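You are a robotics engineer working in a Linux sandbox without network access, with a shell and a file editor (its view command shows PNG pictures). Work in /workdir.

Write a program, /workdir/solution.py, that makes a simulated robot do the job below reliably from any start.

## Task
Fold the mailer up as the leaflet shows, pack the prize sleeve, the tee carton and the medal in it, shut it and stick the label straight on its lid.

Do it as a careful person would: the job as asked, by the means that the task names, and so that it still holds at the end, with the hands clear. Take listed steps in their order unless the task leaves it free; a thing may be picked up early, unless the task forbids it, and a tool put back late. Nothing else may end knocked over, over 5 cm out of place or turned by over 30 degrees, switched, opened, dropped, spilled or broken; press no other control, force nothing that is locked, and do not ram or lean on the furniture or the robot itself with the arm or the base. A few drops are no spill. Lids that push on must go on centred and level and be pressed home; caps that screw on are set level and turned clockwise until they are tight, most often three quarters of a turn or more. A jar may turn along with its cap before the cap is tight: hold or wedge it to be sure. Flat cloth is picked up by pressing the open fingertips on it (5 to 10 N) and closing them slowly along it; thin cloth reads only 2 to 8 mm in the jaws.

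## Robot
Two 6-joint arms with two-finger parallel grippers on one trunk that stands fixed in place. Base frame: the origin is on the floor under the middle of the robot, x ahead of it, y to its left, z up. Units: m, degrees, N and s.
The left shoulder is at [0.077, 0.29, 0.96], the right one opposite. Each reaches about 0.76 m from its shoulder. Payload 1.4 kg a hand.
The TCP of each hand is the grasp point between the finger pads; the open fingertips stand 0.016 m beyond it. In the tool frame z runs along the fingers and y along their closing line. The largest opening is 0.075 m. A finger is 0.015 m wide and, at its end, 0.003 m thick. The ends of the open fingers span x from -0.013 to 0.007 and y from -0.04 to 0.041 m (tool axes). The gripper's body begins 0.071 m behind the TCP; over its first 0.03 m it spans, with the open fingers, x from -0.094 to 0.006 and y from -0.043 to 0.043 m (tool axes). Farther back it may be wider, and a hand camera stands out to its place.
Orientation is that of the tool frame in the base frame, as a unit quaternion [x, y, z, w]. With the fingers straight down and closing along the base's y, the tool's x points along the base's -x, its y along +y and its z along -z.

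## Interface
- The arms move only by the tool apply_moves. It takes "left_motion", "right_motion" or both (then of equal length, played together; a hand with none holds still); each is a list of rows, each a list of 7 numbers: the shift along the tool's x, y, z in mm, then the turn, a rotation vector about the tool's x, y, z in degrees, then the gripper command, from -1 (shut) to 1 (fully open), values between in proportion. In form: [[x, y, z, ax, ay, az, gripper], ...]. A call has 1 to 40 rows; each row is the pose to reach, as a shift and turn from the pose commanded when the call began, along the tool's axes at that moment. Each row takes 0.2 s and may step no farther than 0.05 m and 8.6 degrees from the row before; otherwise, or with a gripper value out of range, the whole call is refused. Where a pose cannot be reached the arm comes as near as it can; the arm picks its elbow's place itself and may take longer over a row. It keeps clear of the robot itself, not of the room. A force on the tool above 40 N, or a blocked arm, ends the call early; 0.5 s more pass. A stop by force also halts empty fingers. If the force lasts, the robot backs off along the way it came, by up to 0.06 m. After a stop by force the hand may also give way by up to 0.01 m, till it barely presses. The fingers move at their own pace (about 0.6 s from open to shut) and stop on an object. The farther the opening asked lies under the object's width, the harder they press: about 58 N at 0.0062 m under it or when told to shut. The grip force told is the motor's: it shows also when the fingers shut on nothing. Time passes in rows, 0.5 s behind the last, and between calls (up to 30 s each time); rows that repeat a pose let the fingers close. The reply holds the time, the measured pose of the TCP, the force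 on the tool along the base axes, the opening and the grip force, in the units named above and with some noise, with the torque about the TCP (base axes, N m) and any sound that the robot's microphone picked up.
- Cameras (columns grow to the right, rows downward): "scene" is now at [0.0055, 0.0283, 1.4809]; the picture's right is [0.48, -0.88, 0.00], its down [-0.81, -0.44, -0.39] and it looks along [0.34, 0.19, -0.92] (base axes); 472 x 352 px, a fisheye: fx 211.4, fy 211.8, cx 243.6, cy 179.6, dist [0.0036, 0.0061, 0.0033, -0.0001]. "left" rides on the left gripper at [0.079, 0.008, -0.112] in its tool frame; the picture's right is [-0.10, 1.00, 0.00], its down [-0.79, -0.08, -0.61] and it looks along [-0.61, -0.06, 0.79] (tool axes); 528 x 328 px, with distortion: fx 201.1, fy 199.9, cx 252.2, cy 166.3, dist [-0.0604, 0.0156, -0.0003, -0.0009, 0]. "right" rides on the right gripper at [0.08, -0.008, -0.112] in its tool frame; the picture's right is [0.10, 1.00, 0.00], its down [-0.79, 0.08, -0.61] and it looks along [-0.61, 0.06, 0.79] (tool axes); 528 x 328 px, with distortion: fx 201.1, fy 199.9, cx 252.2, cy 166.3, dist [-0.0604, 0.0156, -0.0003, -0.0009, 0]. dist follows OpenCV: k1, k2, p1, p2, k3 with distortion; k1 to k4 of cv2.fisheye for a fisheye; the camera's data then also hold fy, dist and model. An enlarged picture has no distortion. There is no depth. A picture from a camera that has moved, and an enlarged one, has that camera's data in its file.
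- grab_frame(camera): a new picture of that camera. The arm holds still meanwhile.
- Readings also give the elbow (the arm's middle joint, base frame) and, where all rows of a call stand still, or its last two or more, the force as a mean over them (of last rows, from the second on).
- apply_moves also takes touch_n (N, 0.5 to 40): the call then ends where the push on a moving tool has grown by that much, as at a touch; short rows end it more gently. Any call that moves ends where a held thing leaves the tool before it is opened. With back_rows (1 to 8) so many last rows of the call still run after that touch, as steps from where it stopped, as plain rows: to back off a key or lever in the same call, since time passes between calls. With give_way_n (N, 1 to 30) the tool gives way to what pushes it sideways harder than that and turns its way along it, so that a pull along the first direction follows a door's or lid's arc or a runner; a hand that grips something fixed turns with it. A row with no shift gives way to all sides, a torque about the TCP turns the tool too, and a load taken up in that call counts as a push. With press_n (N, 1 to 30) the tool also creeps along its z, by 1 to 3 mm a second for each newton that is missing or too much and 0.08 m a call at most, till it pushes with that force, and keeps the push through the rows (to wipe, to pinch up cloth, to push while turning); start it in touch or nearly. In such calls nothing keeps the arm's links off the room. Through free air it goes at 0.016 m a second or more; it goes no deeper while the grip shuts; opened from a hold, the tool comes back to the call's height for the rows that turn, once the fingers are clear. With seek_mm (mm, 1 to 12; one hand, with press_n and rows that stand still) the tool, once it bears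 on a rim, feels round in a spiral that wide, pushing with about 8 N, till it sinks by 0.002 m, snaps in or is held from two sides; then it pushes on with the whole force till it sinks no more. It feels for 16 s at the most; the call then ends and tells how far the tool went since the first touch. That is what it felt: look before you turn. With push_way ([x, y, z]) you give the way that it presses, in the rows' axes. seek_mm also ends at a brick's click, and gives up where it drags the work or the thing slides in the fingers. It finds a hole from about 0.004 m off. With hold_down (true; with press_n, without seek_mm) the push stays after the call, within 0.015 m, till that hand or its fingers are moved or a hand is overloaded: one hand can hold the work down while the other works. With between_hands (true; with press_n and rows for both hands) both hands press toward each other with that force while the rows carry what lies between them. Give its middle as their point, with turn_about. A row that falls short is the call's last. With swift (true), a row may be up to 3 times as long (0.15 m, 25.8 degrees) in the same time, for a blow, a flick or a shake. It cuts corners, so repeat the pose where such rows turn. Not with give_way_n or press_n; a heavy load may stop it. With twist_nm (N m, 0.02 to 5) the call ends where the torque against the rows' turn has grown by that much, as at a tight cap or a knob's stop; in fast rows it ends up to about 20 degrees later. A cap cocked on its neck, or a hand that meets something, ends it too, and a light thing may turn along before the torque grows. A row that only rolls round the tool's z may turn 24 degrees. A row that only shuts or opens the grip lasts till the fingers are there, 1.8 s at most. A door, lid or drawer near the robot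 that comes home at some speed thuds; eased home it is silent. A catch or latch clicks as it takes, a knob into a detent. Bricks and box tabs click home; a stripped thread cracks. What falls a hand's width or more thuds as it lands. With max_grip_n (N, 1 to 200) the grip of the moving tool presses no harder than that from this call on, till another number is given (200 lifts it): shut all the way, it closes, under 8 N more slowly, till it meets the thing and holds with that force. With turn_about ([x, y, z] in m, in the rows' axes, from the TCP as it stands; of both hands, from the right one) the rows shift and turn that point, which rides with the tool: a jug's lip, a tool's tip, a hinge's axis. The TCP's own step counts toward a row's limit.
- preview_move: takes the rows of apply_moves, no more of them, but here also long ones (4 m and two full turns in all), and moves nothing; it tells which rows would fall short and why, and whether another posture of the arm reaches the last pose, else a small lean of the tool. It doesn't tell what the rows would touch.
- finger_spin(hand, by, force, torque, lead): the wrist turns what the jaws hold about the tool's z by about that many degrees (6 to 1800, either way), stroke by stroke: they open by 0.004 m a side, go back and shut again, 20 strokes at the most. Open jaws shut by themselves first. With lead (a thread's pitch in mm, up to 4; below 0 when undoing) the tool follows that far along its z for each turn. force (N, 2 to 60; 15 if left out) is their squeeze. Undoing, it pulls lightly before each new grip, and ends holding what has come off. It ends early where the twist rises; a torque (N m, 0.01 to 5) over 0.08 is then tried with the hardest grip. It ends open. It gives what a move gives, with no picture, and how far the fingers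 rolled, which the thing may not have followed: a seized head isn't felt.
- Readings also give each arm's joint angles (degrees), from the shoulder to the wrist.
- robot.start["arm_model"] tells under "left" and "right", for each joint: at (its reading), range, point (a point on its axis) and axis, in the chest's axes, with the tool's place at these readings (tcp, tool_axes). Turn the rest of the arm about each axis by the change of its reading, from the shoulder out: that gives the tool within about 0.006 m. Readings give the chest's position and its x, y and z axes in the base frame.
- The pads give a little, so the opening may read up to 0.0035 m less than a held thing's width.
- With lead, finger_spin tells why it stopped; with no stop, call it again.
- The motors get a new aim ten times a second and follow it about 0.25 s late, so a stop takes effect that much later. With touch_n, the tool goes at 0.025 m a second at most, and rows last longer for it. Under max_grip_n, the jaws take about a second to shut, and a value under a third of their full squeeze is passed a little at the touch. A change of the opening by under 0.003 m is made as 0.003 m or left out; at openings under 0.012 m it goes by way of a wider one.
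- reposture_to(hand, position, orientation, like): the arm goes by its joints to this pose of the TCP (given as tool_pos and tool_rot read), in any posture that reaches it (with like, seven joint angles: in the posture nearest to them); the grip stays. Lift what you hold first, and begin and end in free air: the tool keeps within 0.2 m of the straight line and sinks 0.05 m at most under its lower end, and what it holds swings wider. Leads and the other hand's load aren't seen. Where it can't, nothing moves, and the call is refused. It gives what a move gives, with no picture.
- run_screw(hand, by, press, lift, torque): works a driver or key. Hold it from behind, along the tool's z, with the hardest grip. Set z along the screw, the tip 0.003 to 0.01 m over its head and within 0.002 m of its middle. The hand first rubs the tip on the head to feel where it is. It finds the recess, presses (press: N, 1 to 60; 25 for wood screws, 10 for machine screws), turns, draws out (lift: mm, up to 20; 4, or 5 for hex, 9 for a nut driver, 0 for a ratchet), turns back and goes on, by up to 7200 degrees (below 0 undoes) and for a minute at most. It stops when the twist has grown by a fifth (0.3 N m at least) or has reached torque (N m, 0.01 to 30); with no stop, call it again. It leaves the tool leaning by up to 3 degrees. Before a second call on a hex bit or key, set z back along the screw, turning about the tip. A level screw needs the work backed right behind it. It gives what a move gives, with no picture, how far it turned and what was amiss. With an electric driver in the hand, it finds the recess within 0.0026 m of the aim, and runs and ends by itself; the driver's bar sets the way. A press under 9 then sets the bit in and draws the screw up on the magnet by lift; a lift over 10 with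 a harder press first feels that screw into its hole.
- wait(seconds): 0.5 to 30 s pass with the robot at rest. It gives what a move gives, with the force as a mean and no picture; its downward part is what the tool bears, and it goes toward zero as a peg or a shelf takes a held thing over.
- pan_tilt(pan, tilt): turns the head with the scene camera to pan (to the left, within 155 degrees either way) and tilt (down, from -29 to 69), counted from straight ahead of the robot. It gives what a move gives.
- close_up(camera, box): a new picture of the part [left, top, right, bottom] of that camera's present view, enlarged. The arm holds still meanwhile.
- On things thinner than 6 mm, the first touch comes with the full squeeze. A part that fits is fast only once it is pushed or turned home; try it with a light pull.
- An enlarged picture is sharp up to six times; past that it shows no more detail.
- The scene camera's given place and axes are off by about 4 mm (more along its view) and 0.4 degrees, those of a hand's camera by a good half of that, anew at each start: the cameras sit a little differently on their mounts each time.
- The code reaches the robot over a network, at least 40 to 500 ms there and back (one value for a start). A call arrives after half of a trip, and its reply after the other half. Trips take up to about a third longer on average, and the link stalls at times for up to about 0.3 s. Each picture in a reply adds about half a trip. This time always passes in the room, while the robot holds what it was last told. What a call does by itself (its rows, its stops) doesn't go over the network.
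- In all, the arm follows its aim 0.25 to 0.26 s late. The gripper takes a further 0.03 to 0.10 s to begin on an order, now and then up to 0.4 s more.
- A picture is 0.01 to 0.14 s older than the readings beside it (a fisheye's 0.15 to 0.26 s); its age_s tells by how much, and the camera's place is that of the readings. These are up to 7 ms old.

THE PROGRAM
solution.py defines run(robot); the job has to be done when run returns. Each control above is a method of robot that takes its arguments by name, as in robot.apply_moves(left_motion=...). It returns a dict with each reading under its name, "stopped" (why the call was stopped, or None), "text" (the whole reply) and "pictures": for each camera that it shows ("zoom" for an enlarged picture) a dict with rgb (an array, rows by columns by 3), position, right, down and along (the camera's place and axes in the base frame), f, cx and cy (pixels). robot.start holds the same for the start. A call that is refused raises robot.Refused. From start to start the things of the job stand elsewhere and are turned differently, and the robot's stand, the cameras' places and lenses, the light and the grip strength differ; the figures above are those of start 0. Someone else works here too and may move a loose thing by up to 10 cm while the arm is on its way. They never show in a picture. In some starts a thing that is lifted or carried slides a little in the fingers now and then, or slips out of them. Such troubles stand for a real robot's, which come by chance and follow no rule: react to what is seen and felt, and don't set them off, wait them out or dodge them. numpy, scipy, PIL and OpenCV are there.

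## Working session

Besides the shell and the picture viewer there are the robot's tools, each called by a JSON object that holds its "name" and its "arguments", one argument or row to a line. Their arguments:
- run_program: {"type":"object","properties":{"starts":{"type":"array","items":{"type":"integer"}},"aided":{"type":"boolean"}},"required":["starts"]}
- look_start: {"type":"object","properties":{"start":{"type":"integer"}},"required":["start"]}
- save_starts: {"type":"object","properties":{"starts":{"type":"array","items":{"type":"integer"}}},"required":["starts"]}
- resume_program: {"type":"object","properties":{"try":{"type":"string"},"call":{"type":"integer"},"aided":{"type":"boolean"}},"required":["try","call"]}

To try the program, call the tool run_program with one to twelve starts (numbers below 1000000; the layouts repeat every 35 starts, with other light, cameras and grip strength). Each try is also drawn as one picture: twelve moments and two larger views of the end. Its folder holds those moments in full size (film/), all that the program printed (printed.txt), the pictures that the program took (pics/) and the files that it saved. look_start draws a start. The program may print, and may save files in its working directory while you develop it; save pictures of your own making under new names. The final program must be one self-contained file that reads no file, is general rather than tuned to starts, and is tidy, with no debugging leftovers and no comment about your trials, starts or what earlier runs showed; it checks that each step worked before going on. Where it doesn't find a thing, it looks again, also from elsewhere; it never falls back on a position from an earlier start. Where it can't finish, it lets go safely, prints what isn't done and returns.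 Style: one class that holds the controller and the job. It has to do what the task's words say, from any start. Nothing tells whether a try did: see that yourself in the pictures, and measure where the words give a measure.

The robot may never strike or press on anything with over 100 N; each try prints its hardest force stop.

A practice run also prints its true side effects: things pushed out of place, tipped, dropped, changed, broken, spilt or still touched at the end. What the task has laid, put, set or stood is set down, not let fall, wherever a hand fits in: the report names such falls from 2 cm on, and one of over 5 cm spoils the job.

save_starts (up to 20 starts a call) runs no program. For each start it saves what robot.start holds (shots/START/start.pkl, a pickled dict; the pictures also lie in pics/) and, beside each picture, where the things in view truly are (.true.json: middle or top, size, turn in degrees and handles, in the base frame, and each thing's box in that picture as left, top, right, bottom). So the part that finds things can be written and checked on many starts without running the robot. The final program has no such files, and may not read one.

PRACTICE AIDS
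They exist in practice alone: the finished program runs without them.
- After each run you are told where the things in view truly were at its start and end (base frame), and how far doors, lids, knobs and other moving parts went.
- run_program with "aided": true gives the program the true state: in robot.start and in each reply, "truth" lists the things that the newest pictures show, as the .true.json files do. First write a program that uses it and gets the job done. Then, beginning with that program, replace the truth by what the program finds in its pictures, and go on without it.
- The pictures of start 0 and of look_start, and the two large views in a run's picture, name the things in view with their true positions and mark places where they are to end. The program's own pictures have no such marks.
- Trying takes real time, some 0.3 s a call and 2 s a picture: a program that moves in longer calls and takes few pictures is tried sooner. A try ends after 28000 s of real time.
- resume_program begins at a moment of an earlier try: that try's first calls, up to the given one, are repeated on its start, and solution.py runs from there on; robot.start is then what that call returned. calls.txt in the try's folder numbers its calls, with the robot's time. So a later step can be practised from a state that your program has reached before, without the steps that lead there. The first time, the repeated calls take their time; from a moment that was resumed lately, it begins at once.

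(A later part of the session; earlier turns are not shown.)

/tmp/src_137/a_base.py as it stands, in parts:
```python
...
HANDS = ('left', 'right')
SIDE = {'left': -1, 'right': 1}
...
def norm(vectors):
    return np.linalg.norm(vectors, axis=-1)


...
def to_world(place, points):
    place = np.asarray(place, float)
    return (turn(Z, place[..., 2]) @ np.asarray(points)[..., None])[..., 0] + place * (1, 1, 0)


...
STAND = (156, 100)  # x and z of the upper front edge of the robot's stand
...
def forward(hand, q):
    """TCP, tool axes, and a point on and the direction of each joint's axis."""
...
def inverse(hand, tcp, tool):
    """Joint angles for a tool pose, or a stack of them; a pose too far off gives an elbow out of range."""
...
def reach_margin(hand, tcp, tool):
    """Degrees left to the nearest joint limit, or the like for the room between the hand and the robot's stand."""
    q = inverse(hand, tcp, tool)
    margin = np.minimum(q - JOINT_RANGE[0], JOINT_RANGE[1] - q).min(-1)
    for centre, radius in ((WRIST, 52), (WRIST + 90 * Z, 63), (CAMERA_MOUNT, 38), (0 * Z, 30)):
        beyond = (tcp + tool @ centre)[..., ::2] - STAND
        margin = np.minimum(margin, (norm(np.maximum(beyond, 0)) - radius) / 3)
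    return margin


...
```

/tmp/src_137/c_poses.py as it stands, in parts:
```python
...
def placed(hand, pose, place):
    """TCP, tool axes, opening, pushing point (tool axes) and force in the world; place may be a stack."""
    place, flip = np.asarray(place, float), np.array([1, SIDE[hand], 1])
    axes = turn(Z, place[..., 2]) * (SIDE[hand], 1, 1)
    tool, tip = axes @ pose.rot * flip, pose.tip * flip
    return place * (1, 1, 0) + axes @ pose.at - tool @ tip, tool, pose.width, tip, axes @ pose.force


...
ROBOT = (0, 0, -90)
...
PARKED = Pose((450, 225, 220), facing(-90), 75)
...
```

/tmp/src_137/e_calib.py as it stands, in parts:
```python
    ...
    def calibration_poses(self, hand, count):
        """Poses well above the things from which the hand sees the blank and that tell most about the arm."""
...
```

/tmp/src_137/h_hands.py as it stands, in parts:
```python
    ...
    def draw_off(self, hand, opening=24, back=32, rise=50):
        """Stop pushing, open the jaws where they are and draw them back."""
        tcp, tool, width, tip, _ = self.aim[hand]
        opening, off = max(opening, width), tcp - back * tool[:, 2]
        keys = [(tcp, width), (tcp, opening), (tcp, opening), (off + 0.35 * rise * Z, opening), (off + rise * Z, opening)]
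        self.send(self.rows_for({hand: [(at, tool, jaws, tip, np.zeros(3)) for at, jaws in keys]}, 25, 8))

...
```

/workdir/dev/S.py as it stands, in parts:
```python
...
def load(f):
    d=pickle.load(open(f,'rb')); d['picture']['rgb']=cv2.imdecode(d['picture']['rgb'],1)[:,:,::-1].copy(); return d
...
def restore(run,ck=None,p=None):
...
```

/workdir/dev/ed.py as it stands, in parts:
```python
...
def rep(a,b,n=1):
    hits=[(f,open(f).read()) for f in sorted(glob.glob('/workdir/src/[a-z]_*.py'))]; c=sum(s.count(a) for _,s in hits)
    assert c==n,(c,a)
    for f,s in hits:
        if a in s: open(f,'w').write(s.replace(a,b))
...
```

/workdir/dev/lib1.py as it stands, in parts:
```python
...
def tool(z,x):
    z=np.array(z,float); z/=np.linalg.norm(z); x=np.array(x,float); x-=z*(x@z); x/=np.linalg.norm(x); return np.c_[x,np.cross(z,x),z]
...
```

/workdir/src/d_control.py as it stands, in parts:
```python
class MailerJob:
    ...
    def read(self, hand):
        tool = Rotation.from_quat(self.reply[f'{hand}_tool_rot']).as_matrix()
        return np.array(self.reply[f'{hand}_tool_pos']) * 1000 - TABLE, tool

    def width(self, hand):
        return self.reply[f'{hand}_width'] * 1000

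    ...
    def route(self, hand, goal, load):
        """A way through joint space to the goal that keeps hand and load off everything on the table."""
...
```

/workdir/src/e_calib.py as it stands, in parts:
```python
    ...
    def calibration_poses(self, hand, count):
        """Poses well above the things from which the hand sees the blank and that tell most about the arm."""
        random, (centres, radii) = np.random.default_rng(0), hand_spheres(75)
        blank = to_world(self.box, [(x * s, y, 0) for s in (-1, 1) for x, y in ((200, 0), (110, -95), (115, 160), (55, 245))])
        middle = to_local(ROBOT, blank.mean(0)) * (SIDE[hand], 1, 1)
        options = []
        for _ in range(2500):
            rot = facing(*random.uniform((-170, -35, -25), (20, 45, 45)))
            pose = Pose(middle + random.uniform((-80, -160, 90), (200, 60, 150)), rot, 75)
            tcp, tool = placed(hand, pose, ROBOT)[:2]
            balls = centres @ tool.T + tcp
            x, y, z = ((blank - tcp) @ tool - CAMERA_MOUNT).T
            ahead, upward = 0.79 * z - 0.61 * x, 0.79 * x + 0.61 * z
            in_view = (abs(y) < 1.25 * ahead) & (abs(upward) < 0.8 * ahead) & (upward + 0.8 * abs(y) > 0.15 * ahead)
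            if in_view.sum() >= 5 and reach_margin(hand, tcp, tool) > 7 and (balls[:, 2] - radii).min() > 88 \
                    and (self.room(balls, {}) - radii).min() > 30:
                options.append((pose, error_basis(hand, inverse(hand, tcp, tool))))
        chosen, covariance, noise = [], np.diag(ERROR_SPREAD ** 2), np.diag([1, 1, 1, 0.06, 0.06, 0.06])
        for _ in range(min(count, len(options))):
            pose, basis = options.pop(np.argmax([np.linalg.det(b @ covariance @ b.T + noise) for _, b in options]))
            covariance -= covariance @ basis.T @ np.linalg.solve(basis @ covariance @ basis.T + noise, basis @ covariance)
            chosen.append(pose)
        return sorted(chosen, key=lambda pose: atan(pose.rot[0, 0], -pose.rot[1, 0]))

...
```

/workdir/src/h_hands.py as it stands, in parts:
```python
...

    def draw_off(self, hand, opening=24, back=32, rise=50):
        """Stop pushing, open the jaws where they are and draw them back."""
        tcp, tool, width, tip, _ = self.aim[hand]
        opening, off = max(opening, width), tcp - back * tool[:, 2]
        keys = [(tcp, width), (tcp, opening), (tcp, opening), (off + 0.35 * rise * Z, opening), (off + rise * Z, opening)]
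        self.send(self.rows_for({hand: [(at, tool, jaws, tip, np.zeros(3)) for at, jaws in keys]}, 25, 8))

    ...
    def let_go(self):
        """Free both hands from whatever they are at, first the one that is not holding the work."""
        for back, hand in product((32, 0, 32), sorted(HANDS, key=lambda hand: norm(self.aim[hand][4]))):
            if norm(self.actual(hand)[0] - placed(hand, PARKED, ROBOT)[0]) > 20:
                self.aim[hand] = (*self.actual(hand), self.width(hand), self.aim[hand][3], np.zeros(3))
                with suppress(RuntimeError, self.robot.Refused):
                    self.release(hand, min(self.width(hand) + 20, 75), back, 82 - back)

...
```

```bash
cd /workdir && grep -n "300" src/a_base.py | cut -c1-160; grep -n "^SIDE" src/a_base.py; python3 - <<'E'
exec(open('/workdir/dev/ed.py').read())
rep('''or the like for the room between the hand and the robot's stand."""''','''or the like for the hand's room to the robot's stand and shoulder."""''')
rep('''        beyond = (tcp + tool @ centre)[..., ::2] - STAND
        margin = np.minimum(margin, (norm(np.maximum(beyond, 0)) - radius) / 3)
''','''        point = tcp + tool @ centre
        room = np.minimum(norm(np.maximum(point[..., ::2] - STAND, 0)), norm(point - (80, -300 * SIDE[hand], 220)) - 60)
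        margin = np.minimum(margin, (room - radius) / 3)
''')
rep("middle + random.uniform((-80, -160, 90), (200, 60, 150)), rot, 75)","middle + random.uniform((-80, max(225 - middle[1], -160), 90), (200, 60, 150)), rot, 75)")
rep("def draw_off(self, hand, opening=24, back=32, rise=50):","def draw_off(self, hand, opening=24, back=32, rise=50, ahead=0):")
rep("max(opening, width), tcp - back * tool[:, 2]\n","max(opening, width), tcp - back * tool[:, 2] + ahead * X\n")
rep("""        for back, hand in product((32, 0, 32), sorted(HANDS, key=lambda hand: norm(self.aim[hand][4]))):
""","""        ways = [(32, 50), (0, 82), (32, 50), (0, 82, 70)]  # the last leads away from the robot's body
        for way, hand in product(ways, sorted(HANDS, key=lambda hand: norm(self.aim[hand][4]))):
""")
rep("min(self.width(hand) + 20, 75), back, 82 - back)","min(self.width(hand) + 20, 75), *way)")
E
cat > /tmp/t.py <<'E'
exec(open('/workdir/dev/S.py').read())
bad,ok=pickle.load(open('/tmp/probe.pkl','rb'))
print(np.sort([reach_margin('left',*p) for p in bad])[-25:]); print(np.percentile([reach_margin('left',*p) for p in ok],[0,10,25,50]))
for d in sorted(glob.glob('/workdir/runs/13[56]_start*'))+['/workdir/runs/144_start380']:
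    j=restore(d.split('/')[-1]); j.reply=pickle.load(open(sorted(glob.glob(d+'/p_*.pkl'))[3],'rb'))['reply']; res=[]
    if to_world(j.box,(0,70,0))[0]>430: continue
    for hand in HANDS:
        P=j.calibration_poses(hand,9); worst=99
        for pose in P+[PARKED]:
            aim=placed(hand,pose,ROBOT); path=j.route(hand,inverse(hand,*aim[:2]),())
            worst=min(worst,min(reach_margin(hand,*forward(hand,q)[:2]) for q in path)); j.aim[hand]=aim
        res+=[len(P),round(worst,1)]
    print(d[-3:],j.box,res)
E
python3 /tmp/t.py
```

```text
99:    pivots = np.insert(pivots, 1, -300 * s, axis=1)
110:    wrist = tcp + tool @ WRIST - (60, -300 * s, 220)
150:    shoulder, spans = (60, -300 * SIDE[hand], 220) + 20 * plane[..., 0], (264, 252, 74) * sin(pitches)
21:SIDE = {'left': -1, 'right': 1}
[2.9 2.9 3.2 3.3 3.7 3.8 4.1 4.3 4.4 4.5 4.8 4.9 4.9 4.9 4.9 4.9 5.1 5.5 5.7 5.8 5.8 7.1 7.5 7.6 7.7]
[-14.1  -5.8  -1.8   2.2]
186 [438.9 -20.2  74.9] [9, np.float64(7.1), 9, np.float64(7.1)]
188 [ 345.9  -15.9 -122.3] [9, np.float64(8.4), 9, np.float64(7.2)]
194 [ 329.8  189.8 -113.6] [9, np.float64(7.2), 9, np.float64(8.3)]
195 [307.4  -3.3 -59.6] [9, np.float64(7.2), 9, np.float64(7.9)]
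200 [ 316.3   34.  -108.3] [9, np.float64(7.3), 9, np.float64(8.8)]
205 [269.   43.9 -91. ] [9, np.float64(7.7), 9, np.float64(8.6)]
206 [ 354.  -103.9  -90.7] [9, np.float64(7.5), 9, np.float64(7.2)]
380 [255.7  32.6 -91.2] [9, np.float64(7.4), 9, np.float64(9.6)]
```

```bash
cd /workdir && python3 - <<'E'
import pickle,zlib,base64,glob
un=lambda f:pickle.loads(zlib.decompress(base64.b64decode(open(f).read())))
d='/workdir/runs/144_start380'
st=un(d+'/ck_0019.b64'); st.update(pickle.load(open(d+'/p_0036.pkl','rb'))['state'])
blob=base64.b64encode(zlib.compress(pickle.dumps(st)))
open('/workdir/src/x14.py','w').write(f'''
class Dev(Dev):
    def run(self):
        self.restore({blob!r})
        self.unsure = set(HANDS); self.sent['left'] = self.read('left')
        super().run()
''')
E
dev/mk stop=4 tries=2 x=x14.py
```

```text
(no output)
```

{"name": "resume_program", "arguments": {
  "try": "144_start380",
  "call": 44,
  "aided": true
}}

```text
start 380: the program ran to its end; ended at 137 s after 48 calls; force stops 0; side effects: none; picture: runs/146_start380/film.png
truly, at the start (base frame, m): mailer middle [0.269, 0.039, 0.741], turned -91.0 degrees; prize sleeve middle [0.471, 0.275, 0.761], turned 7.0 degrees; mailer inside top [0.273, 0.039, 0.743], turned -91.0 degrees; tee carton middle [0.309, 0.345, 0.749], turned 149.0 degrees; medal middle [0.26, -0.24, 0.749], turned -134.0 degrees; label middle [0.516, -0.263, 0.804], turned -101.0 degrees; mailer left back ear middle [0.346, 0.139, 0.741], turned to 0.0 degrees (shut 90.0, open 0.0); mailer left lid wing middle [0.423, 0.13, 0.741], turned to 0.0 degrees (shut 90.0, open 0.0); mailer left outer wall middle [0.27, 0.151, 0.741], turned to -0.0 degrees (shut 90.0, open 0.0);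 mailer left wall top middle [0.27, 0.183, 0.741], turned to -0.0 degrees (shut 90.0, open 0.0); mailer left inner wall middle [0.271, 0.214, 0.741], turned to -0.0 degrees (shut 90.0, open 0.0); mailer back wall middle [0.346, 0.038, 0.741], turned to -0.0 degrees (shut 90.0, open 0.0); mailer lid middle [0.422, 0.037, 0.741], turned to -0.0 degrees (shut 90.0, open 0.0); mailer right wall top middle [0.267, -0.105, 0.741], turned to -0.0 degrees (shut 90.0, open 0.0); mailer right outer wall middle [0.267, -0.073, 0.741], turned to -0.0 degrees (shut 90.0, open 0.0); mailer right inner wall middle [0.267, -0.136, 0.741], turned to -0.0 degrees (shut 90.0, open 0.0)
truly, at the end (base frame, m): mailer middle [0.269, 0.039, 0.741], turned -91.0 degrees; prize sleeve middle [0.471, 0.275, 0.761], turned 7.0 degrees; mailer inside top [0.273, 0.039, 0.743], turned -91.0 degrees; tee carton middle [0.309, 0.345, 0.749], turned 149.0 degrees; medal middle [0.26, -0.24, 0.749], turned -134.0 degrees; label middle [0.516, -0.263, 0.804], turned -101.0 degrees; mailer left inner wall middle [0.271, 0.214, 0.741], turned to -0.0 degrees (shut 90.0, open 0.0); mailer left wall top middle [0.27, 0.183, 0.741], turned to -0.0 degrees (shut 90.0, open 0.0); mailer left outer wall middle [0.27, 0.151, 0.741], turned to -0.0 degrees (shut 90.0, open 0.0); mailer right inner wall middle [0.267, -0.136, 0.741], turned to -0.0 degrees (shut 90.0, open 0.0); mailer left front ear middle [0.194, 0.141, 0.741], turned to -0.0 degrees (shut 90.0, open 0.0); label block middle [0.543, -0.268, 0.772], turned -101.0 degrees; mailer left back ear middle [0.346, 0.139, 0.741], turned to 0.0 degrees (shut 90.0, open 0.0); mailer right wall top middle [0.267, -0.105, 0.741], turned to -0.0 degrees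 (shut 90.0, open 0.0); mailer right outer wall middle [0.267, -0.073, 0.741], turned to -0.0 degrees (shut 90.0, open 0.0); mailer left lid wing middle [0.423, 0.13, 0.741], turned to 0.0 degrees (shut 90.0, open 0.0)
truly, parts that move: mailer left back ear turns from 90 (shut) to 0 (open) degrees: 0 at the start, 0 to 0 on the way, 0 at the end; mailer left lid wing turns from 90 (shut) to 0 (open) degrees: 0 at the start, 0 to 0 on the way, 0 at the end; mailer left outer wall turns from 90 (shut) to 0 (open) degrees: -0 at the start, -0 to -0 on the way, -0 at the end; mailer left wall top turns from 90 (shut) to 0 (open) degrees: -0 at the start, -0 to -0 on the way, -0 at the end; mailer left inner wall turns from 90 (shut) to 0 (open) degrees: -0 at the start, -0 to -0 on the way, -0 at the end; mailer back wall turns from 90 (shut) to 0 (open) degrees: -0 at the start, -0 to -0 on the way, -0 at the end; mailer lid turns from 90 (shut) to 0 (open) degrees: -0 at the start, -0 to -0 on the way, -0 at the end; mailer right wall top turns from 90 (shut) to 0 (open) degrees: -0 at the start, -0 to -0 on the way, -0 at the end
halt at 3
```

```bash
cd /workdir && W=420 dev/lg 146_start380 0 999 | head -20; grep "plan edge" runs/136_start205/log.txt | cut -c1-420
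```

```text
37 ! let_go>release>draw_off left (row 4: the arm would meet the robot's body; short by 0.022 m and 0.0 degrees)
38 ! let_go>release>draw_off left (row 4: the arm would meet the robot's body; short by 0.016 m and 0.0 degrees)
39 ! let_go>release>draw_off left (row 1: the arm would meet the robot's body; short by 0.03 m and 0.0 degrees)
40 ! let_go>release>draw_off left (row 4: the arm would meet the robot's body; short by 0.025 m and 1.0 degrees)
43 == STEP 1 calibrating the left arm
63 watch [255. 32.4 -91.2] m0.80 err [-14. -6.6 -0.2] 
63 errors left [ 0.3 -0.1 1. 0.4 -1.6 1. 0.7 0.7 4.9 10.2 -2.8 -2.9 0.1 -0. -1.2 0.2 2.4 2.9 -0.1 -0.1 -0.1]
63 == STEP 2 calibrating the right arm
84 watch [255.2 32.4 -91.1] m0.81 err [-13.8 -6.6 -0.1] 
84 errors right [ -0.5 -0.8 0.3 1.3 0.2 3. 0.9 0.1 6.4 8.1 -11. -4.8 -3.1 0.1 -0.6 -3.2 -0.7 -1.2 -0.1 -0.2 0.1]
84 == STEP 3 planning the work
84 plan edge 174.0 {'front': '[420. 140. -48.] 9', 'ear': '[420. 140. -48.] 9', 'back': '[405. 100. -90.] 9', 'left ears': '[405. 100. -90.] 9', 'right ears': '[375. 80. -72.] 7', 'left side': '[405. 40. -90.] 9', 'right side': '[405. 40. -90.] 9', 'packing': '[405. 40. -90.] 9', 'left wing': '[405. 40. -90.] 9', 'right wing': '[405. 20. -84.] 9', 'lid': '[405. 20. -84.] 9'}
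84 END real 78 cpu 16
[59 92s] plan edge 192.0 {'front': '[420. 100. -48.] 9', 'ear': '[420. 100. -48.] 9', 'back': '[405. 100. -90.] 9', 'left ears': '[405. 100. -90.] 9', 'right ears': '[375. 100. -72.] 7', 'left side': '[405.  60. -90.] 9', 'right side': '[405.  60. -90.] 9', 'packing': '[405.  60. -90.] 9', 'left wing': '[405.  60. -90.] 9', 'right wing': '[405.  40. -78.] 9', 'lid': '[405.  40. -78.] 9'}
```

```bash
cd /workdir && cat src/[a-w]_*.py > solution.py && python3 -c "import solution" && diff dev/solution_142.py solution.py; cp solution.py dev/solution_147.py; md5sum solution.py; awk 'length>140' solution.py | wc -l
```

```text
126c126
<     """Degrees left to the nearest joint limit, or the like for the room between the hand and the robot's stand."""
---
>     """Degrees left to the nearest joint limit, or the like for the hand's room to the robot's stand and shoulder."""
130,131c130,132
<         beyond = (tcp + tool @ centre)[..., ::2] - STAND
<         margin = np.minimum(margin, (norm(np.maximum(beyond, 0)) - radius) / 3)
---
>         point = tcp + tool @ centre
>         room = np.minimum(norm(np.maximum(point[..., ::2] - STAND, 0)), norm(point - (80, -300 * SIDE[hand], 220)) - 60)
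>         margin = np.minimum(margin, (room - radius) / 3)
970c971
<             pose = Pose(middle + random.uniform((-80, -160, 90), (200, 60, 150)), rot, 75)
---
>             pose = Pose(middle + random.uniform((-80, max(225 - middle[1], -160), 90), (200, 60, 150)), rot, 75)
1253c1254
<     def draw_off(self, hand, opening=24, back=32, rise=50):
---
>     def draw_off(self, hand, opening=24, back=32, rise=50, ahead=0):
1256c1257
<         opening, off = max(opening, width), tcp - back * tool[:, 2]
---
>         opening, off = max(opening, width), tcp - back * tool[:, 2] + ahead * X
1266c1267,1268
<         for back, hand in product((32, 0, 32), sorted(HANDS, key=lambda hand: norm(self.aim[hand][4]))):
---
>         ways = [(32, 50), (0, 82), (32, 50), (0, 82, 70)]  # the last leads away from the robot's body
>         for way, hand in product(ways, sorted(HANDS, key=lambda hand: norm(self.aim[hand][4]))):
1270c1272
<                     self.release(hand, min(self.width(hand) + 20, 75), back, 82 - back)
---
>                     self.release(hand, min(self.width(hand) + 20, 75), *way)
52ad77c1a97c7cd9ea594722ee69444e  solution.py
1
```

{"name": "run_program", "arguments": {
  "starts": [380,382,383,385,386,387,388,389,390,391,392,415]
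}}

```text
start 380: the program ran to its end; ended at 1234 s after 550 calls; force stops 0; side effects: none; picture: runs/147_start380/film.png
truly, at the start (base frame, m): mailer middle [0.269, 0.039, 0.741], turned -91.0 degrees; prize sleeve middle [0.471, 0.275, 0.761], turned 7.0 degrees; mailer inside top [0.273, 0.039, 0.743], turned -91.0 degrees; tee carton middle [0.309, 0.345, 0.749], turned 149.0 degrees; medal middle [0.26, -0.24, 0.749], turned -134.0 degrees; label middle [0.516, -0.263, 0.804], turned -101.0 degrees; mailer left back ear middle [0.346, 0.139, 0.741], turned to 0.0 degrees (shut 90.0, open 0.0); mailer left lid wing middle [0.423, 0.13, 0.741], turned to 0.0 degrees (shut 90.0, open 0.0); mailer left outer wall middle [0.27, 0.151, 0.741], turned to -0.0 degrees (shut 90.0, open 0.0); mailer left wall top middle [0.27, 0.183, 0.741], turned to -0.0 degrees (shut 90.0, open 0.0); mailer left inner wall middle [0.271, 0.214, 0.741], turned to -0.0 degrees (shut 90.0, open 0.0); mailer back wall middle [0.346, 0.038, 0.741], turned to -0.0 degrees (shut 90.0, open 0.0); mailer lid middle [0.422, 0.037, 0.741], turned to -0.0 degrees (shut 90.0, open 0.0); mailer right wall top middle [0.267, -0.105, 0.741], turned to -0.0 degrees (shut 90.0, open 0.0); mailer right outer wall middle [0.267, -0.073, 0.741], turned to -0.0 degrees (shut 90.0, open 0.0); mailer right inner wall middle [0.267, -0.136, 0.741], turned to -0.0 degrees (shut 90.0, open 0.0)
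truly, at the end (base frame, m): mailer middle [0.419, 0.028, 0.741], turned -86.0 degrees; prize sleeve middle [0.419, 0.065, 0.764], turned 3.0 degrees; medal middle [0.425, 0.006, 0.77], turned 2.0 degrees; label middle [0.421, 0.011, 0.798], turned -86.0 degrees; label block middle [0.543, -0.268, 0.772], turned -101.0 degrees; mailer left wall top middle [0.414, 0.108, 0.798], turned to 94.7 degrees (shut 90.0, open 0.0); mailer left front ear middle [0.386, 0.106, 0.769], turned to 89.4 degrees (shut 90.0, open 0.0); mailer left outer wall middle [0.414, 0.112, 0.77], turned to 89.5 degrees (shut 90.0, open 0.0); mailer left inner wall middle [0.414, 0.105, 0.77], turned to 84.5 degrees (shut 90.0, open 0.0); mailer left lid wing middle [0.416, 0.101, 0.776], turned to 88.9 degrees (shut 90.0, open 0.0)
truly, parts that move: mailer left back ear turns from 90 (shut) to 0 (open) degrees: 0 at the start, -2 to 137.9 on the way, 89.4 at the end; mailer left lid wing turns from 90 (shut) to 0 (open) degrees: 0 at the start, -11.8 to 144.4 on the way, 88.9 at the end; mailer left outer wall turns from 90 (shut) to 0 (open) degrees: -0 at the start, -3.5 to 90.4 on the way, 89.5 at the end; mailer left wall top turns from 90 (shut) to 0 (open) degrees: -0 at the start, -0.4 to 98 on the way, 94.7 at the end; mailer left inner wall turns from 90 (shut) to 0 (open) degrees: -0 at the start, -0.2 to 109.3 on the way, 84.5 at the end; mailer back wall turns from 90 (shut) to 0 (open) degrees: -0 at the start, -0 to 137.6 on the way, 91.3 at the end; mailer lid turns from 90 (shut) to 0 (open) degrees: -0 at the start, -9.5 to 91.5 on the way, 91.5 at the end; mailer right wall top turns from 90 (shut) to 0 (open) degrees: -0 at the start, -0.6 to 98.6 on the way, 94.7 at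 the end
The mailer is folded, packed, shut and labelled.

start 382: the program ran to its end; ended at 1285 s after 549 calls; force stops 0; side effects: none; picture: runs/147_start382/film.png
truly, at the start (base frame, m): mailer middle [0.452, 0.106, 0.741], turned -113.0 degrees; prize sleeve middle [0.486, 0.449, 0.761], turned 21.0 degrees; mailer inside top [0.456, 0.104, 0.743], turned -113.0 degrees; tee carton middle [0.409, 0.311, 0.749], turned -16.0 degrees; medal middle [0.468, -0.217, 0.749], turned 93.0 degrees; label middle [0.566, -0.184, 0.804], turned -78.0 degrees; mailer left front ear middle [0.421, 0.228, 0.741], turned to -0.0 degrees (shut 90.0, open 0.0); mailer front wall middle [0.381, 0.136, 0.741], turned to 0.0 degrees (shut 90.0, open 0.0); mailer left outer wall middle [0.496, 0.209, 0.741], turned to -0.0 degrees (shut 90.0, open 0.0); mailer left wall top middle [0.508, 0.238, 0.741], turned to -0.0 degrees (shut 90.0, open 0.0); mailer right front ear middle [0.343, 0.042, 0.741], turned to -0.0 degrees (shut 90.0, open 0.0); mailer left inner wall middle [0.52, 0.267, 0.741], turned to -0.0 degrees (shut 90.0, open 0.0); mailer right outer wall middle [0.409, 0.002, 0.741], turned to -0.0 degrees (shut 90.0, open 0.0); mailer left back ear middle [0.561, 0.17, 0.741], turned to 0.0 degrees (shut 90.0, open 0.0); mailer back wall middle [0.524, 0.076, 0.741], turned to -0.0 degrees (shut 90.0, open 0.0); mailer right wall top middle [0.397, -0.027, 0.741], turned to -0.0 degrees (shut 90.0, open 0.0)
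truly, at the end (base frame, m): mailer middle [0.415, -0.029, 0.741], turned -98.0 degrees; prize sleeve middle [0.421, 0.002, 0.764], turned -9.0 degrees; mailer inside top [0.419, -0.03, 0.743], turned -98.0 degrees; tee carton middle [0.416, -0.058, 0.752], turned -5.0 degrees; label middle [0.416, -0.047, 0.798], turned -97.0 degrees; mailer right wall top middle [0.404, -0.109, 0.798], turned to 94.7 degrees (shut 90.0, open 0.0); mailer right front ear middle [0.376, -0.105, 0.769], turned to 89.4 degrees (shut 90.0, open 0.0); mailer right outer wall middle [0.404, -0.112, 0.77], turned to 89.5 degrees (shut 90.0, open 0.0); mailer right inner wall middle [0.405, -0.105, 0.77], turned to 84.5 degrees (shut 90.0, open 0.0); mailer right lid wing middle [0.406, -0.101, 0.776], turned to 88.9 degrees (shut 90.0, open 0.0)
truly, parts that move: mailer left front ear turns from 90 (shut) to 0 (open) degrees: -0 at the start, -24.1 to 144.8 on the way, 89.4 at the end; mailer front wall turns from 90 (shut) to 0 (open) degrees: 0 at the start, 0 to 146.8 on the way, 89.1 at the end; mailer left outer wall turns from 90 (shut) to 0 (open) degrees: -0 at the start, -1.3 to 90.4 on the way, 89.5 at the end; mailer left wall top turns from 90 (shut) to 0 (open) degrees: -0 at the start, -0.4 to 98.2 on the way, 94.7 at the end; mailer right front ear turns from 90 (shut) to 0 (open) degrees: -0 at the start, -24.1 to 144.8 on the way, 89.4 at the end; mailer left inner wall turns from 90 (shut) to 0 (open) degrees: -0 at the start, -0.1 to 110.3 on the way, 84.5 at the end; mailer right outer wall turns from 90 (shut) to 0 (open) degrees: -0 at the start, -0.5 to 90.4 on the way, 89.5 at the end; mailer left back ear turns from 90 (shut) to 0 (open) degrees: 0 at the start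, -3 to 137.9 on the way, 89.4 at the end
The mailer is folded, packed, shut and labelled.

start 383: the program ran to its end; ended at 1252 s after 539 calls; force stops 0; side effects: none; picture: runs/147_start383/film.png
truly, at the start (base frame, m): mailer middle [0.386, 0.065, 0.741], turned -110.0 degrees; prize sleeve middle [0.59, 0.218, 0.761], turned -58.0 degrees; mailer inside top [0.39, 0.063, 0.743], turned -110.0 degrees; tee carton middle [0.336, 0.38, 0.749], turned -19.0 degrees; medal middle [0.33, -0.277, 0.749], turned -27.0 degrees; label middle [0.413, -0.256, 0.804], turned -67.0 degrees; mailer left front ear middle [0.349, 0.186, 0.741], turned to -0.0 degrees (shut 90.0, open 0.0); mailer right inner wall middle [0.326, -0.1, 0.741], turned to -0.0 degrees (shut 90.0, open 0.0); mailer right wall top middle [0.337, -0.071, 0.741], turned to -0.0 degrees (shut 90.0, open 0.0); mailer left outer wall middle [0.424, 0.17, 0.741], turned to -0.0 degrees (shut 90.0, open 0.0); mailer left wall top middle [0.435, 0.2, 0.741], turned to -0.0 degrees (shut 90.0, open 0.0); mailer front wall middle [0.313, 0.091, 0.741], turned to 0.0 degrees (shut 90.0, open 0.0); mailer right outer wall middle [0.348, -0.041, 0.741], turned to -0.0 degrees (shut 90.0, open 0.0); mailer left inner wall middle [0.446, 0.229, 0.741], turned to -0.0 degrees (shut 90.0, open 0.0); mailer right front ear middle [0.28, -0.004, 0.741], turned to -0.0 degrees (shut 90.0, open 0.0); mailer right back ear middle [0.423, -0.056, 0.741], turned to 0.0 degrees (shut 90.0, open 0.0)
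truly, at the end (base frame, m): mailer middle [0.402, 0.03, 0.741], turned -82.0 degrees; prize sleeve middle [0.399, 0.065, 0.764], turned 8.0 degrees; mailer inside top [0.406, 0.031, 0.743], turned -82.0 degrees; tee carton middle [0.407, 0.006, 0.752], turned 8.0 degrees; label middle [0.407, 0.01, 0.798], turned -82.0 degrees; label block middle [0.439, -0.245, 0.772], turned -67.0 degrees; mailer left wall top middle [0.391, 0.11, 0.798], turned to 94.7 degrees (shut 90.0, open 0.0); mailer left front ear middle [0.363, 0.106, 0.769], turned to 89.4 degrees (shut 90.0, open 0.0); mailer left outer wall middle [0.391, 0.113, 0.77], turned to 89.5 degrees (shut 90.0, open 0.0); mailer left inner wall middle [0.392, 0.106, 0.77], turned to 84.6 degrees (shut 90.0, open 0.0); mailer left lid wing middle [0.393, 0.102, 0.776], turned to 88.9 degrees (shut 90.0, open 0.0)
truly, parts that move: mailer left front ear turns from 90 (shut) to 0 (open) degrees: -0 at the start, -25.9 to 145.3 on the way, 89.4 at the end; mailer right inner wall turns from 90 (shut) to 0 (open) degrees: -0 at the start, -0 to 110.6 on the way, 84.6 at the end; mailer right wall top turns from 90 (shut) to 0 (open) degrees: -0 at the start, -0.2 to 98.3 on the way, 94.7 at the end; mailer left outer wall turns from 90 (shut) to 0 (open) degrees: -0 at the start, -2.5 to 90.4 on the way, 89.5 at the end; mailer left wall top turns from 90 (shut) to 0 (open) degrees: -0 at the start, -0.2 to 101.5 on the way, 94.7 at the end; mailer front wall turns from 90 (shut) to 0 (open) degrees: 0 at the start, 0 to 147.4 on the way, 89.1 at the end; mailer right outer wall turns from 90 (shut) to 0 (open) degrees: -0 at the start, -0.1 to 90.4 on the way, 89.5 at the end; mailer left inner wall turns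 from 90 (shut) to 0 (open) degrees: -0 at the start, -0.1 to 108.7 on the way, 84.6 at the end
The mailer is folded, packed, shut and labelled.

start 385: the program ran to its end; ended at 1399 s after 581 calls; force stops 0; side effects: none; picture: runs/147_start385/film.png
truly, at the start (base frame, m): mailer middle [0.488, -0.029, 0.741], turned 128.0 degrees; prize sleeve middle [0.713, 0.239, 0.761], turned 170.0 degrees; mailer inside top [0.485, -0.032, 0.743], turned 128.0 degrees; tee carton middle [0.38, 0.276, 0.749], turned 98.0 degrees; medal middle [0.486, -0.264, 0.749], turned 179.0 degrees; label middle [0.644, -0.265, 0.804], turned -62.0 degrees; mailer lid middle [0.368, -0.125, 0.741], turned to -0.0 degrees (shut 90.0, open 0.0); mailer tuck flap middle [0.311, -0.169, 0.741], turned to -0.0 degrees (shut 90.0, open 0.0); mailer right lid wing middle [0.31, -0.052, 0.741], turned to 0.0 degrees (shut 90.0, open 0.0); mailer right inner wall middle [0.38, 0.108, 0.741], turned to -0.0 degrees (shut 90.0, open 0.0); mailer right wall top middle [0.399, 0.083, 0.741], turned to -0.0 degrees (shut 90.0, open 0.0); mailer right back ear middle [0.366, 0.003, 0.741], turned to 0.0 degrees (shut 90.0, open 0.0); mailer right outer wall middle [0.419, 0.058, 0.741], turned to -0.0 degrees (shut 90.0, open 0.0); mailer back wall middle [0.427, -0.078, 0.741], turned to -0.0 degrees (shut 90.0, open 0.0); mailer left lid wing middle [0.425, -0.197, 0.741], turned to 0.0 degrees (shut 90.0, open 0.0); mailer right front ear middle [0.485, 0.097, 0.741], turned to -0.0 degrees (shut 90.0, open 0.0)
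truly, at the end (base frame, m): mailer middle [0.384, -0.002, 0.741], turned -91.0 degrees; prize sleeve middle [0.387, 0.032, 0.764], turned 179.0 degrees; mailer inside top [0.388, -0.002, 0.743], turned -91.0 degrees; tee carton middle [0.386, -0.027, 0.752], turned 179.0 degrees; label middle [0.384, -0.022, 0.798], turned -91.0 degrees; mailer left wall top middle [0.385, 0.078, 0.798], turned to 94.7 degrees (shut 90.0, open 0.0); mailer left front ear middle [0.357, 0.078, 0.769], turned to 89.4 degrees (shut 90.0, open 0.0); mailer right wall top middle [0.383, -0.083, 0.798], turned to 94.7 degrees (shut 90.0, open 0.0); mailer left outer wall middle [0.385, 0.081, 0.77], turned to 89.5 degrees (shut 90.0, open 0.0)
truly, parts that move: mailer lid turns from 90 (shut) to 0 (open) degrees: -0 at the start, -6.5 to 91.5 on the way, 91.4 at the end; mailer tuck flap turns from 90 (shut) to 0 (open) degrees: -0 at the start, -10.4 to 138.9 on the way, 88.1 at the end; mailer right lid wing turns from 90 (shut) to 0 (open) degrees: 0 at the start, -0.2 to 145.3 on the way, 88.9 at the end; mailer right inner wall turns from 90 (shut) to 0 (open) degrees: -0 at the start, -0 to 103 on the way, 84.5 at the end; mailer right wall top turns from 90 (shut) to 0 (open) degrees: -0 at the start, -0.2 to 98.8 on the way, 94.7 at the end; mailer right back ear turns from 90 (shut) to 0 (open) degrees: 0 at the start, -1.3 to 138.1 on the way, 89.4 at the end; mailer right outer wall turns from 90 (shut) to 0 (open) degrees: -0 at the start, -0.4 to 90.4 on the way, 89.5 at the end; mailer back wall turns from 90 (shut) to 0 (open) degrees: -0 at the start, -0.1 to 137.5 on the way, 91.3 at the end
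The mailer is folded, packed, shut and labelled.

start 386: the program ran to its end; ended at 1226 s after 529 calls; force stops 1, the hardest at 40 N; side effects: none; picture: runs/147_start386/film.png
truly, at the start (base frame, m): mailer middle [0.472, -0.141, 0.741], turned -121.0 degrees; prize sleeve middle [0.574, 0.139, 0.761], turned -54.0 degrees; mailer inside top [0.475, -0.144, 0.743], turned -121.0 degrees; tee carton middle [0.494, 0.311, 0.749], turned 155.0 degrees; medal middle [0.396, -0.404, 0.749], turned -145.0 degrees; label middle [0.596, -0.368, 0.804], turned -115.0 degrees; mailer right inner wall middle [0.381, -0.291, 0.741], turned to -0.0 degrees (shut 90.0, open 0.0); mailer right wall top middle [0.397, -0.264, 0.741], turned to -0.0 degrees (shut 90.0, open 0.0); mailer right outer wall middle [0.414, -0.237, 0.741], turned to -0.0 degrees (shut 90.0, open 0.0); mailer right front ear middle [0.354, -0.188, 0.741], turned to -0.0 degrees (shut 90.0, open 0.0); mailer right back ear middle [0.484, -0.267, 0.741], turned to 0.0 degrees (shut 90.0, open 0.0); mailer front wall middle [0.406, -0.101, 0.741], turned to 0.0 degrees (shut 90.0, open 0.0); mailer back wall middle [0.538, -0.182, 0.741], turned to -0.0 degrees (shut 90.0, open 0.0); mailer right lid wing middle [0.555, -0.301, 0.741], turned to 0.0 degrees (shut 90.0, open 0.0); mailer lid middle [0.603, -0.222, 0.741], turned to -0.0 degrees (shut 90.0, open 0.0); mailer left front ear middle [0.46, -0.015, 0.741], turned to -0.0 degrees (shut 90.0, open 0.0)
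truly, at the end (base frame, m): mailer middle [0.397, 0.002, 0.741], turned -91.0 degrees; prize sleeve middle [0.399, 0.035, 0.764], turned -2.0 degrees; mailer inside top [0.401, 0.002, 0.743], turned -91.0 degrees; tee carton middle [0.4, -0.025, 0.752], turned 180.0 degrees; label middle [0.397, -0.018, 0.798], turned -91.0 degrees; mailer right wall top middle [0.395, -0.079, 0.798], turned to 94.7 degrees (shut 90.0, open 0.0); mailer left wall top middle [0.398, 0.082, 0.798], turned to 94.8 degrees (shut 90.0, open 0.0); mailer right front ear middle [0.367, -0.078, 0.769], turned to 89.4 degrees (shut 90.0, open 0.0); mailer left front ear middle [0.37, 0.082, 0.769], turned to 89.4 degrees (shut 90.0, open 0.0)
truly, parts that move: mailer right inner wall turns from 90 (shut) to 0 (open) degrees: -0 at the start, -0 to 110.1 on the way, 84.5 at the end; mailer right wall top turns from 90 (shut) to 0 (open) degrees: -0 at the start, -0.2 to 103.7 on the way, 94.7 at the end; mailer right outer wall turns from 90 (shut) to 0 (open) degrees: -0 at the start, -0.2 to 90.4 on the way, 89.5 at the end; mailer right front ear turns from 90 (shut) to 0 (open) degrees: -0 at the start, -27.8 to 144.5 on the way, 89.4 at the end; mailer right back ear turns from 90 (shut) to 0 (open) degrees: 0 at the start, -1.3 to 137.4 on the way, 89.4 at the end; mailer front wall turns from 90 (shut) to 0 (open) degrees: 0 at the start, 0 to 148.1 on the way, 89.1 at the end; mailer back wall turns from 90 (shut) to 0 (open) degrees: -0 at the start, -0.1 to 137.3 on the way, 91.3 at the end; mailer right lid wing turns from 90 (shut) to 0 (open) degrees: 0 at the start, -1.5 to 144.3 on the way, 88.9 at the end
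The mailer is folded, packed, shut and labelled.

start 387: the program ran to its end; ended at 1203 s after 531 calls; force stops 0; side effects: none; picture: runs/147_start387/film.png
truly, at the start (base frame, m): mailer middle [0.343, -0.037, 0.741], turned -121.0 degrees; prize sleeve middle [0.496, 0.195, 0.761], turned 161.0 degrees; mailer inside top [0.347, -0.039, 0.743], turned -121.0 degrees; tee carton middle [0.365, 0.202, 0.749], turned -77.0 degrees; medal middle [0.357, -0.313, 0.749], turned -132.0 degrees; label middle [0.505, -0.273, 0.804], turned -113.0 degrees; mailer right back ear middle [0.357, -0.163, 0.741], turned to 0.0 degrees (shut 90.0, open 0.0); mailer right inner wall middle [0.254, -0.187, 0.741], turned to -0.0 degrees (shut 90.0, open 0.0); mailer right wall top middle [0.27, -0.161, 0.741], turned to -0.0 degrees (shut 90.0, open 0.0); mailer right outer wall middle [0.286, -0.133, 0.741], turned to -0.0 degrees (shut 90.0, open 0.0); mailer right lid wing middle [0.428, -0.195, 0.741], turned to 0.0 degrees (shut 90.0, open 0.0); mailer front wall middle [0.277, 0.003, 0.741], turned to 0.0 degrees (shut 90.0, open 0.0); mailer left front ear middle [0.329, 0.089, 0.741], turned to -0.0 degrees (shut 90.0, open 0.0); mailer right front ear middle [0.226, -0.085, 0.741], turned to -0.0 degrees (shut 90.0, open 0.0); mailer back wall middle [0.41, -0.076, 0.741], turned to -0.0 degrees (shut 90.0, open 0.0); mailer left outer wall middle [0.4, 0.06, 0.741], turned to -0.0 degrees (shut 90.0, open 0.0)
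truly, at the end (base frame, m): mailer middle [0.417, 0.024, 0.741], turned -88.0 degrees; prize sleeve middle [0.417, 0.059, 0.764], turned -177.0 degrees; tee carton middle [0.42, -0.001, 0.752], turned 3.0 degrees; label middle [0.42, 0.008, 0.798], turned -86.0 degrees; label block middle [0.531, -0.283, 0.772], turned -113.0 degrees; mailer left wall top middle [0.414, 0.105, 0.798], turned to 94.7 degrees (shut 90.0, open 0.0); mailer left front ear middle [0.385, 0.103, 0.769], turned to 89.4 degrees (shut 90.0, open 0.0); mailer left outer wall middle [0.413, 0.108, 0.77], turned to 89.5 degrees (shut 90.0, open 0.0); mailer left inner wall middle [0.414, 0.101, 0.77], turned to 84.5 degrees (shut 90.0, open 0.0); mailer left lid wing middle [0.415, 0.097, 0.776], turned to 88.9 degrees (shut 90.0, open 0.0)
truly, parts that move: mailer right back ear turns from 90 (shut) to 0 (open) degrees: 0 at the start, -1.3 to 137.2 on the way, 89.4 at the end; mailer right inner wall turns from 90 (shut) to 0 (open) degrees: -0 at the start, -0 to 103 on the way, 84.5 at the end; mailer right wall top turns from 90 (shut) to 0 (open) degrees: -0 at the start, -0.2 to 98.4 on the way, 94.7 at the end; mailer right outer wall turns from 90 (shut) to 0 (open) degrees: -0 at the start, -1.1 to 90.4 on the way, 89.5 at the end; mailer right lid wing turns from 90 (shut) to 0 (open) degrees: 0 at the start, 0 to 143.7 on the way, 88.9 at the end; mailer front wall turns from 90 (shut) to 0 (open) degrees: 0 at the start, 0 to 147 on the way, 89.1 at the end; mailer left front ear turns from 90 (shut) to 0 (open) degrees: -0 at the start, -24.8 to 144.4 on the way, 89.4 at the end; mailer right front ear turns from 90 (shut) to 0 (open) degrees: -0 at the start, -24.8 to 144.9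 on the way, 89.4 at the end
The mailer is folded, packed, shut and labelled.

start 388: the program ran to its end; ended at 1303 s after 535 calls; force stops 0; side effects: none; picture: runs/147_start388/film.png
truly, at the start (base frame, m): mailer middle [0.353, -0.045, 0.741], turned -68.0 degrees; prize sleeve middle [0.523, 0.247, 0.761], turned -86.0 degrees; mailer inside top [0.357, -0.043, 0.743], turned -68.0 degrees; tee carton middle [0.343, 0.263, 0.749], turned 36.0 degrees; medal middle [0.25, -0.315, 0.749], turned -64.0 degrees; label middle [0.401, -0.306, 0.804], turned -83.0 degrees; mailer right front ear middle [0.321, -0.167, 0.741], turned to -0.0 degrees (shut 90.0, open 0.0); mailer left inner wall middle [0.287, 0.117, 0.741], turned to -0.0 degrees (shut 90.0, open 0.0); mailer left wall top middle [0.299, 0.088, 0.741], turned to -0.0 degrees (shut 90.0, open 0.0); label block middle [0.429, -0.303, 0.772], turned -83.0 degrees; mailer left outer wall middle [0.311, 0.059, 0.741], turned to -0.0 degrees (shut 90.0, open 0.0); mailer right wall top middle [0.407, -0.178, 0.741], turned to -0.0 degrees (shut 90.0, open 0.0); mailer right inner wall middle [0.419, -0.207, 0.741], turned to -0.0 degrees (shut 90.0, open 0.0); mailer left front ear middle [0.244, 0.02, 0.741], turned to -0.0 degrees (shut 90.0, open 0.0); mailer right outer wall middle [0.395, -0.148, 0.741], turned to -0.0 degrees (shut 90.0, open 0.0); mailer left back ear middle [0.385, 0.078, 0.741], turned to 0.0 degrees (shut 90.0, open 0.0)
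truly, at the end (base frame, m): mailer middle [0.399, 0.013, 0.741], turned -88.0 degrees; prize sleeve middle [0.4, 0.05, 0.764], turned 2.0 degrees; tee carton middle [0.404, -0.012, 0.752], turned 1.0 degrees; label middle [0.408, -0.007, 0.798], turned -88.0 degrees; label block middle [0.429, -0.303, 0.772], turned -83.0 degrees; mailer left wall top middle [0.396, 0.093, 0.798], turned to 94.7 degrees (shut 90.0, open 0.0); mailer left front ear middle [0.368, 0.092, 0.769], turned to 89.4 degrees (shut 90.0, open 0.0); mailer left outer wall middle [0.396, 0.096, 0.77], turned to 89.5 degrees (shut 90.0, open 0.0); mailer left inner wall middle [0.397, 0.089, 0.77], turned to 84.5 degrees (shut 90.0, open 0.0); mailer left lid wing middle [0.398, 0.085, 0.776], turned to 88.9 degrees (shut 90.0, open 0.0)
truly, parts that move: mailer right front ear turns from 90 (shut) to 0 (open) degrees: -0 at the start, -23.8 to 144.1 on the way, 89.4 at the end; mailer left inner wall turns from 90 (shut) to 0 (open) degrees: -0 at the start, -0 to 108.5 on the way, 84.5 at the end; mailer left wall top turns from 90 (shut) to 0 (open) degrees: -0 at the start, -0.3 to 98.3 on the way, 94.7 at the end; mailer left outer wall turns from 90 (shut) to 0 (open) degrees: -0 at the start, -3 to 90.4 on the way, 89.5 at the end; mailer right wall top turns from 90 (shut) to 0 (open) degrees: -0 at the start, -0.2 to 98.6 on the way, 94.7 at the end; mailer right inner wall turns from 90 (shut) to 0 (open) degrees: -0 at the start, -0 to 111 on the way, 84.5 at the end; mailer left front ear turns from 90 (shut) to 0 (open) degrees: -0 at the start, -23.8 to 144.8 on the way, 89.4 at the end; mailer right outer wall turns from 90 (shut) to 0 (open) degrees: -0 at the start, -0.2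 to 90.4 on the way, 89.5 at the end
The mailer is folded, packed, shut and labelled.

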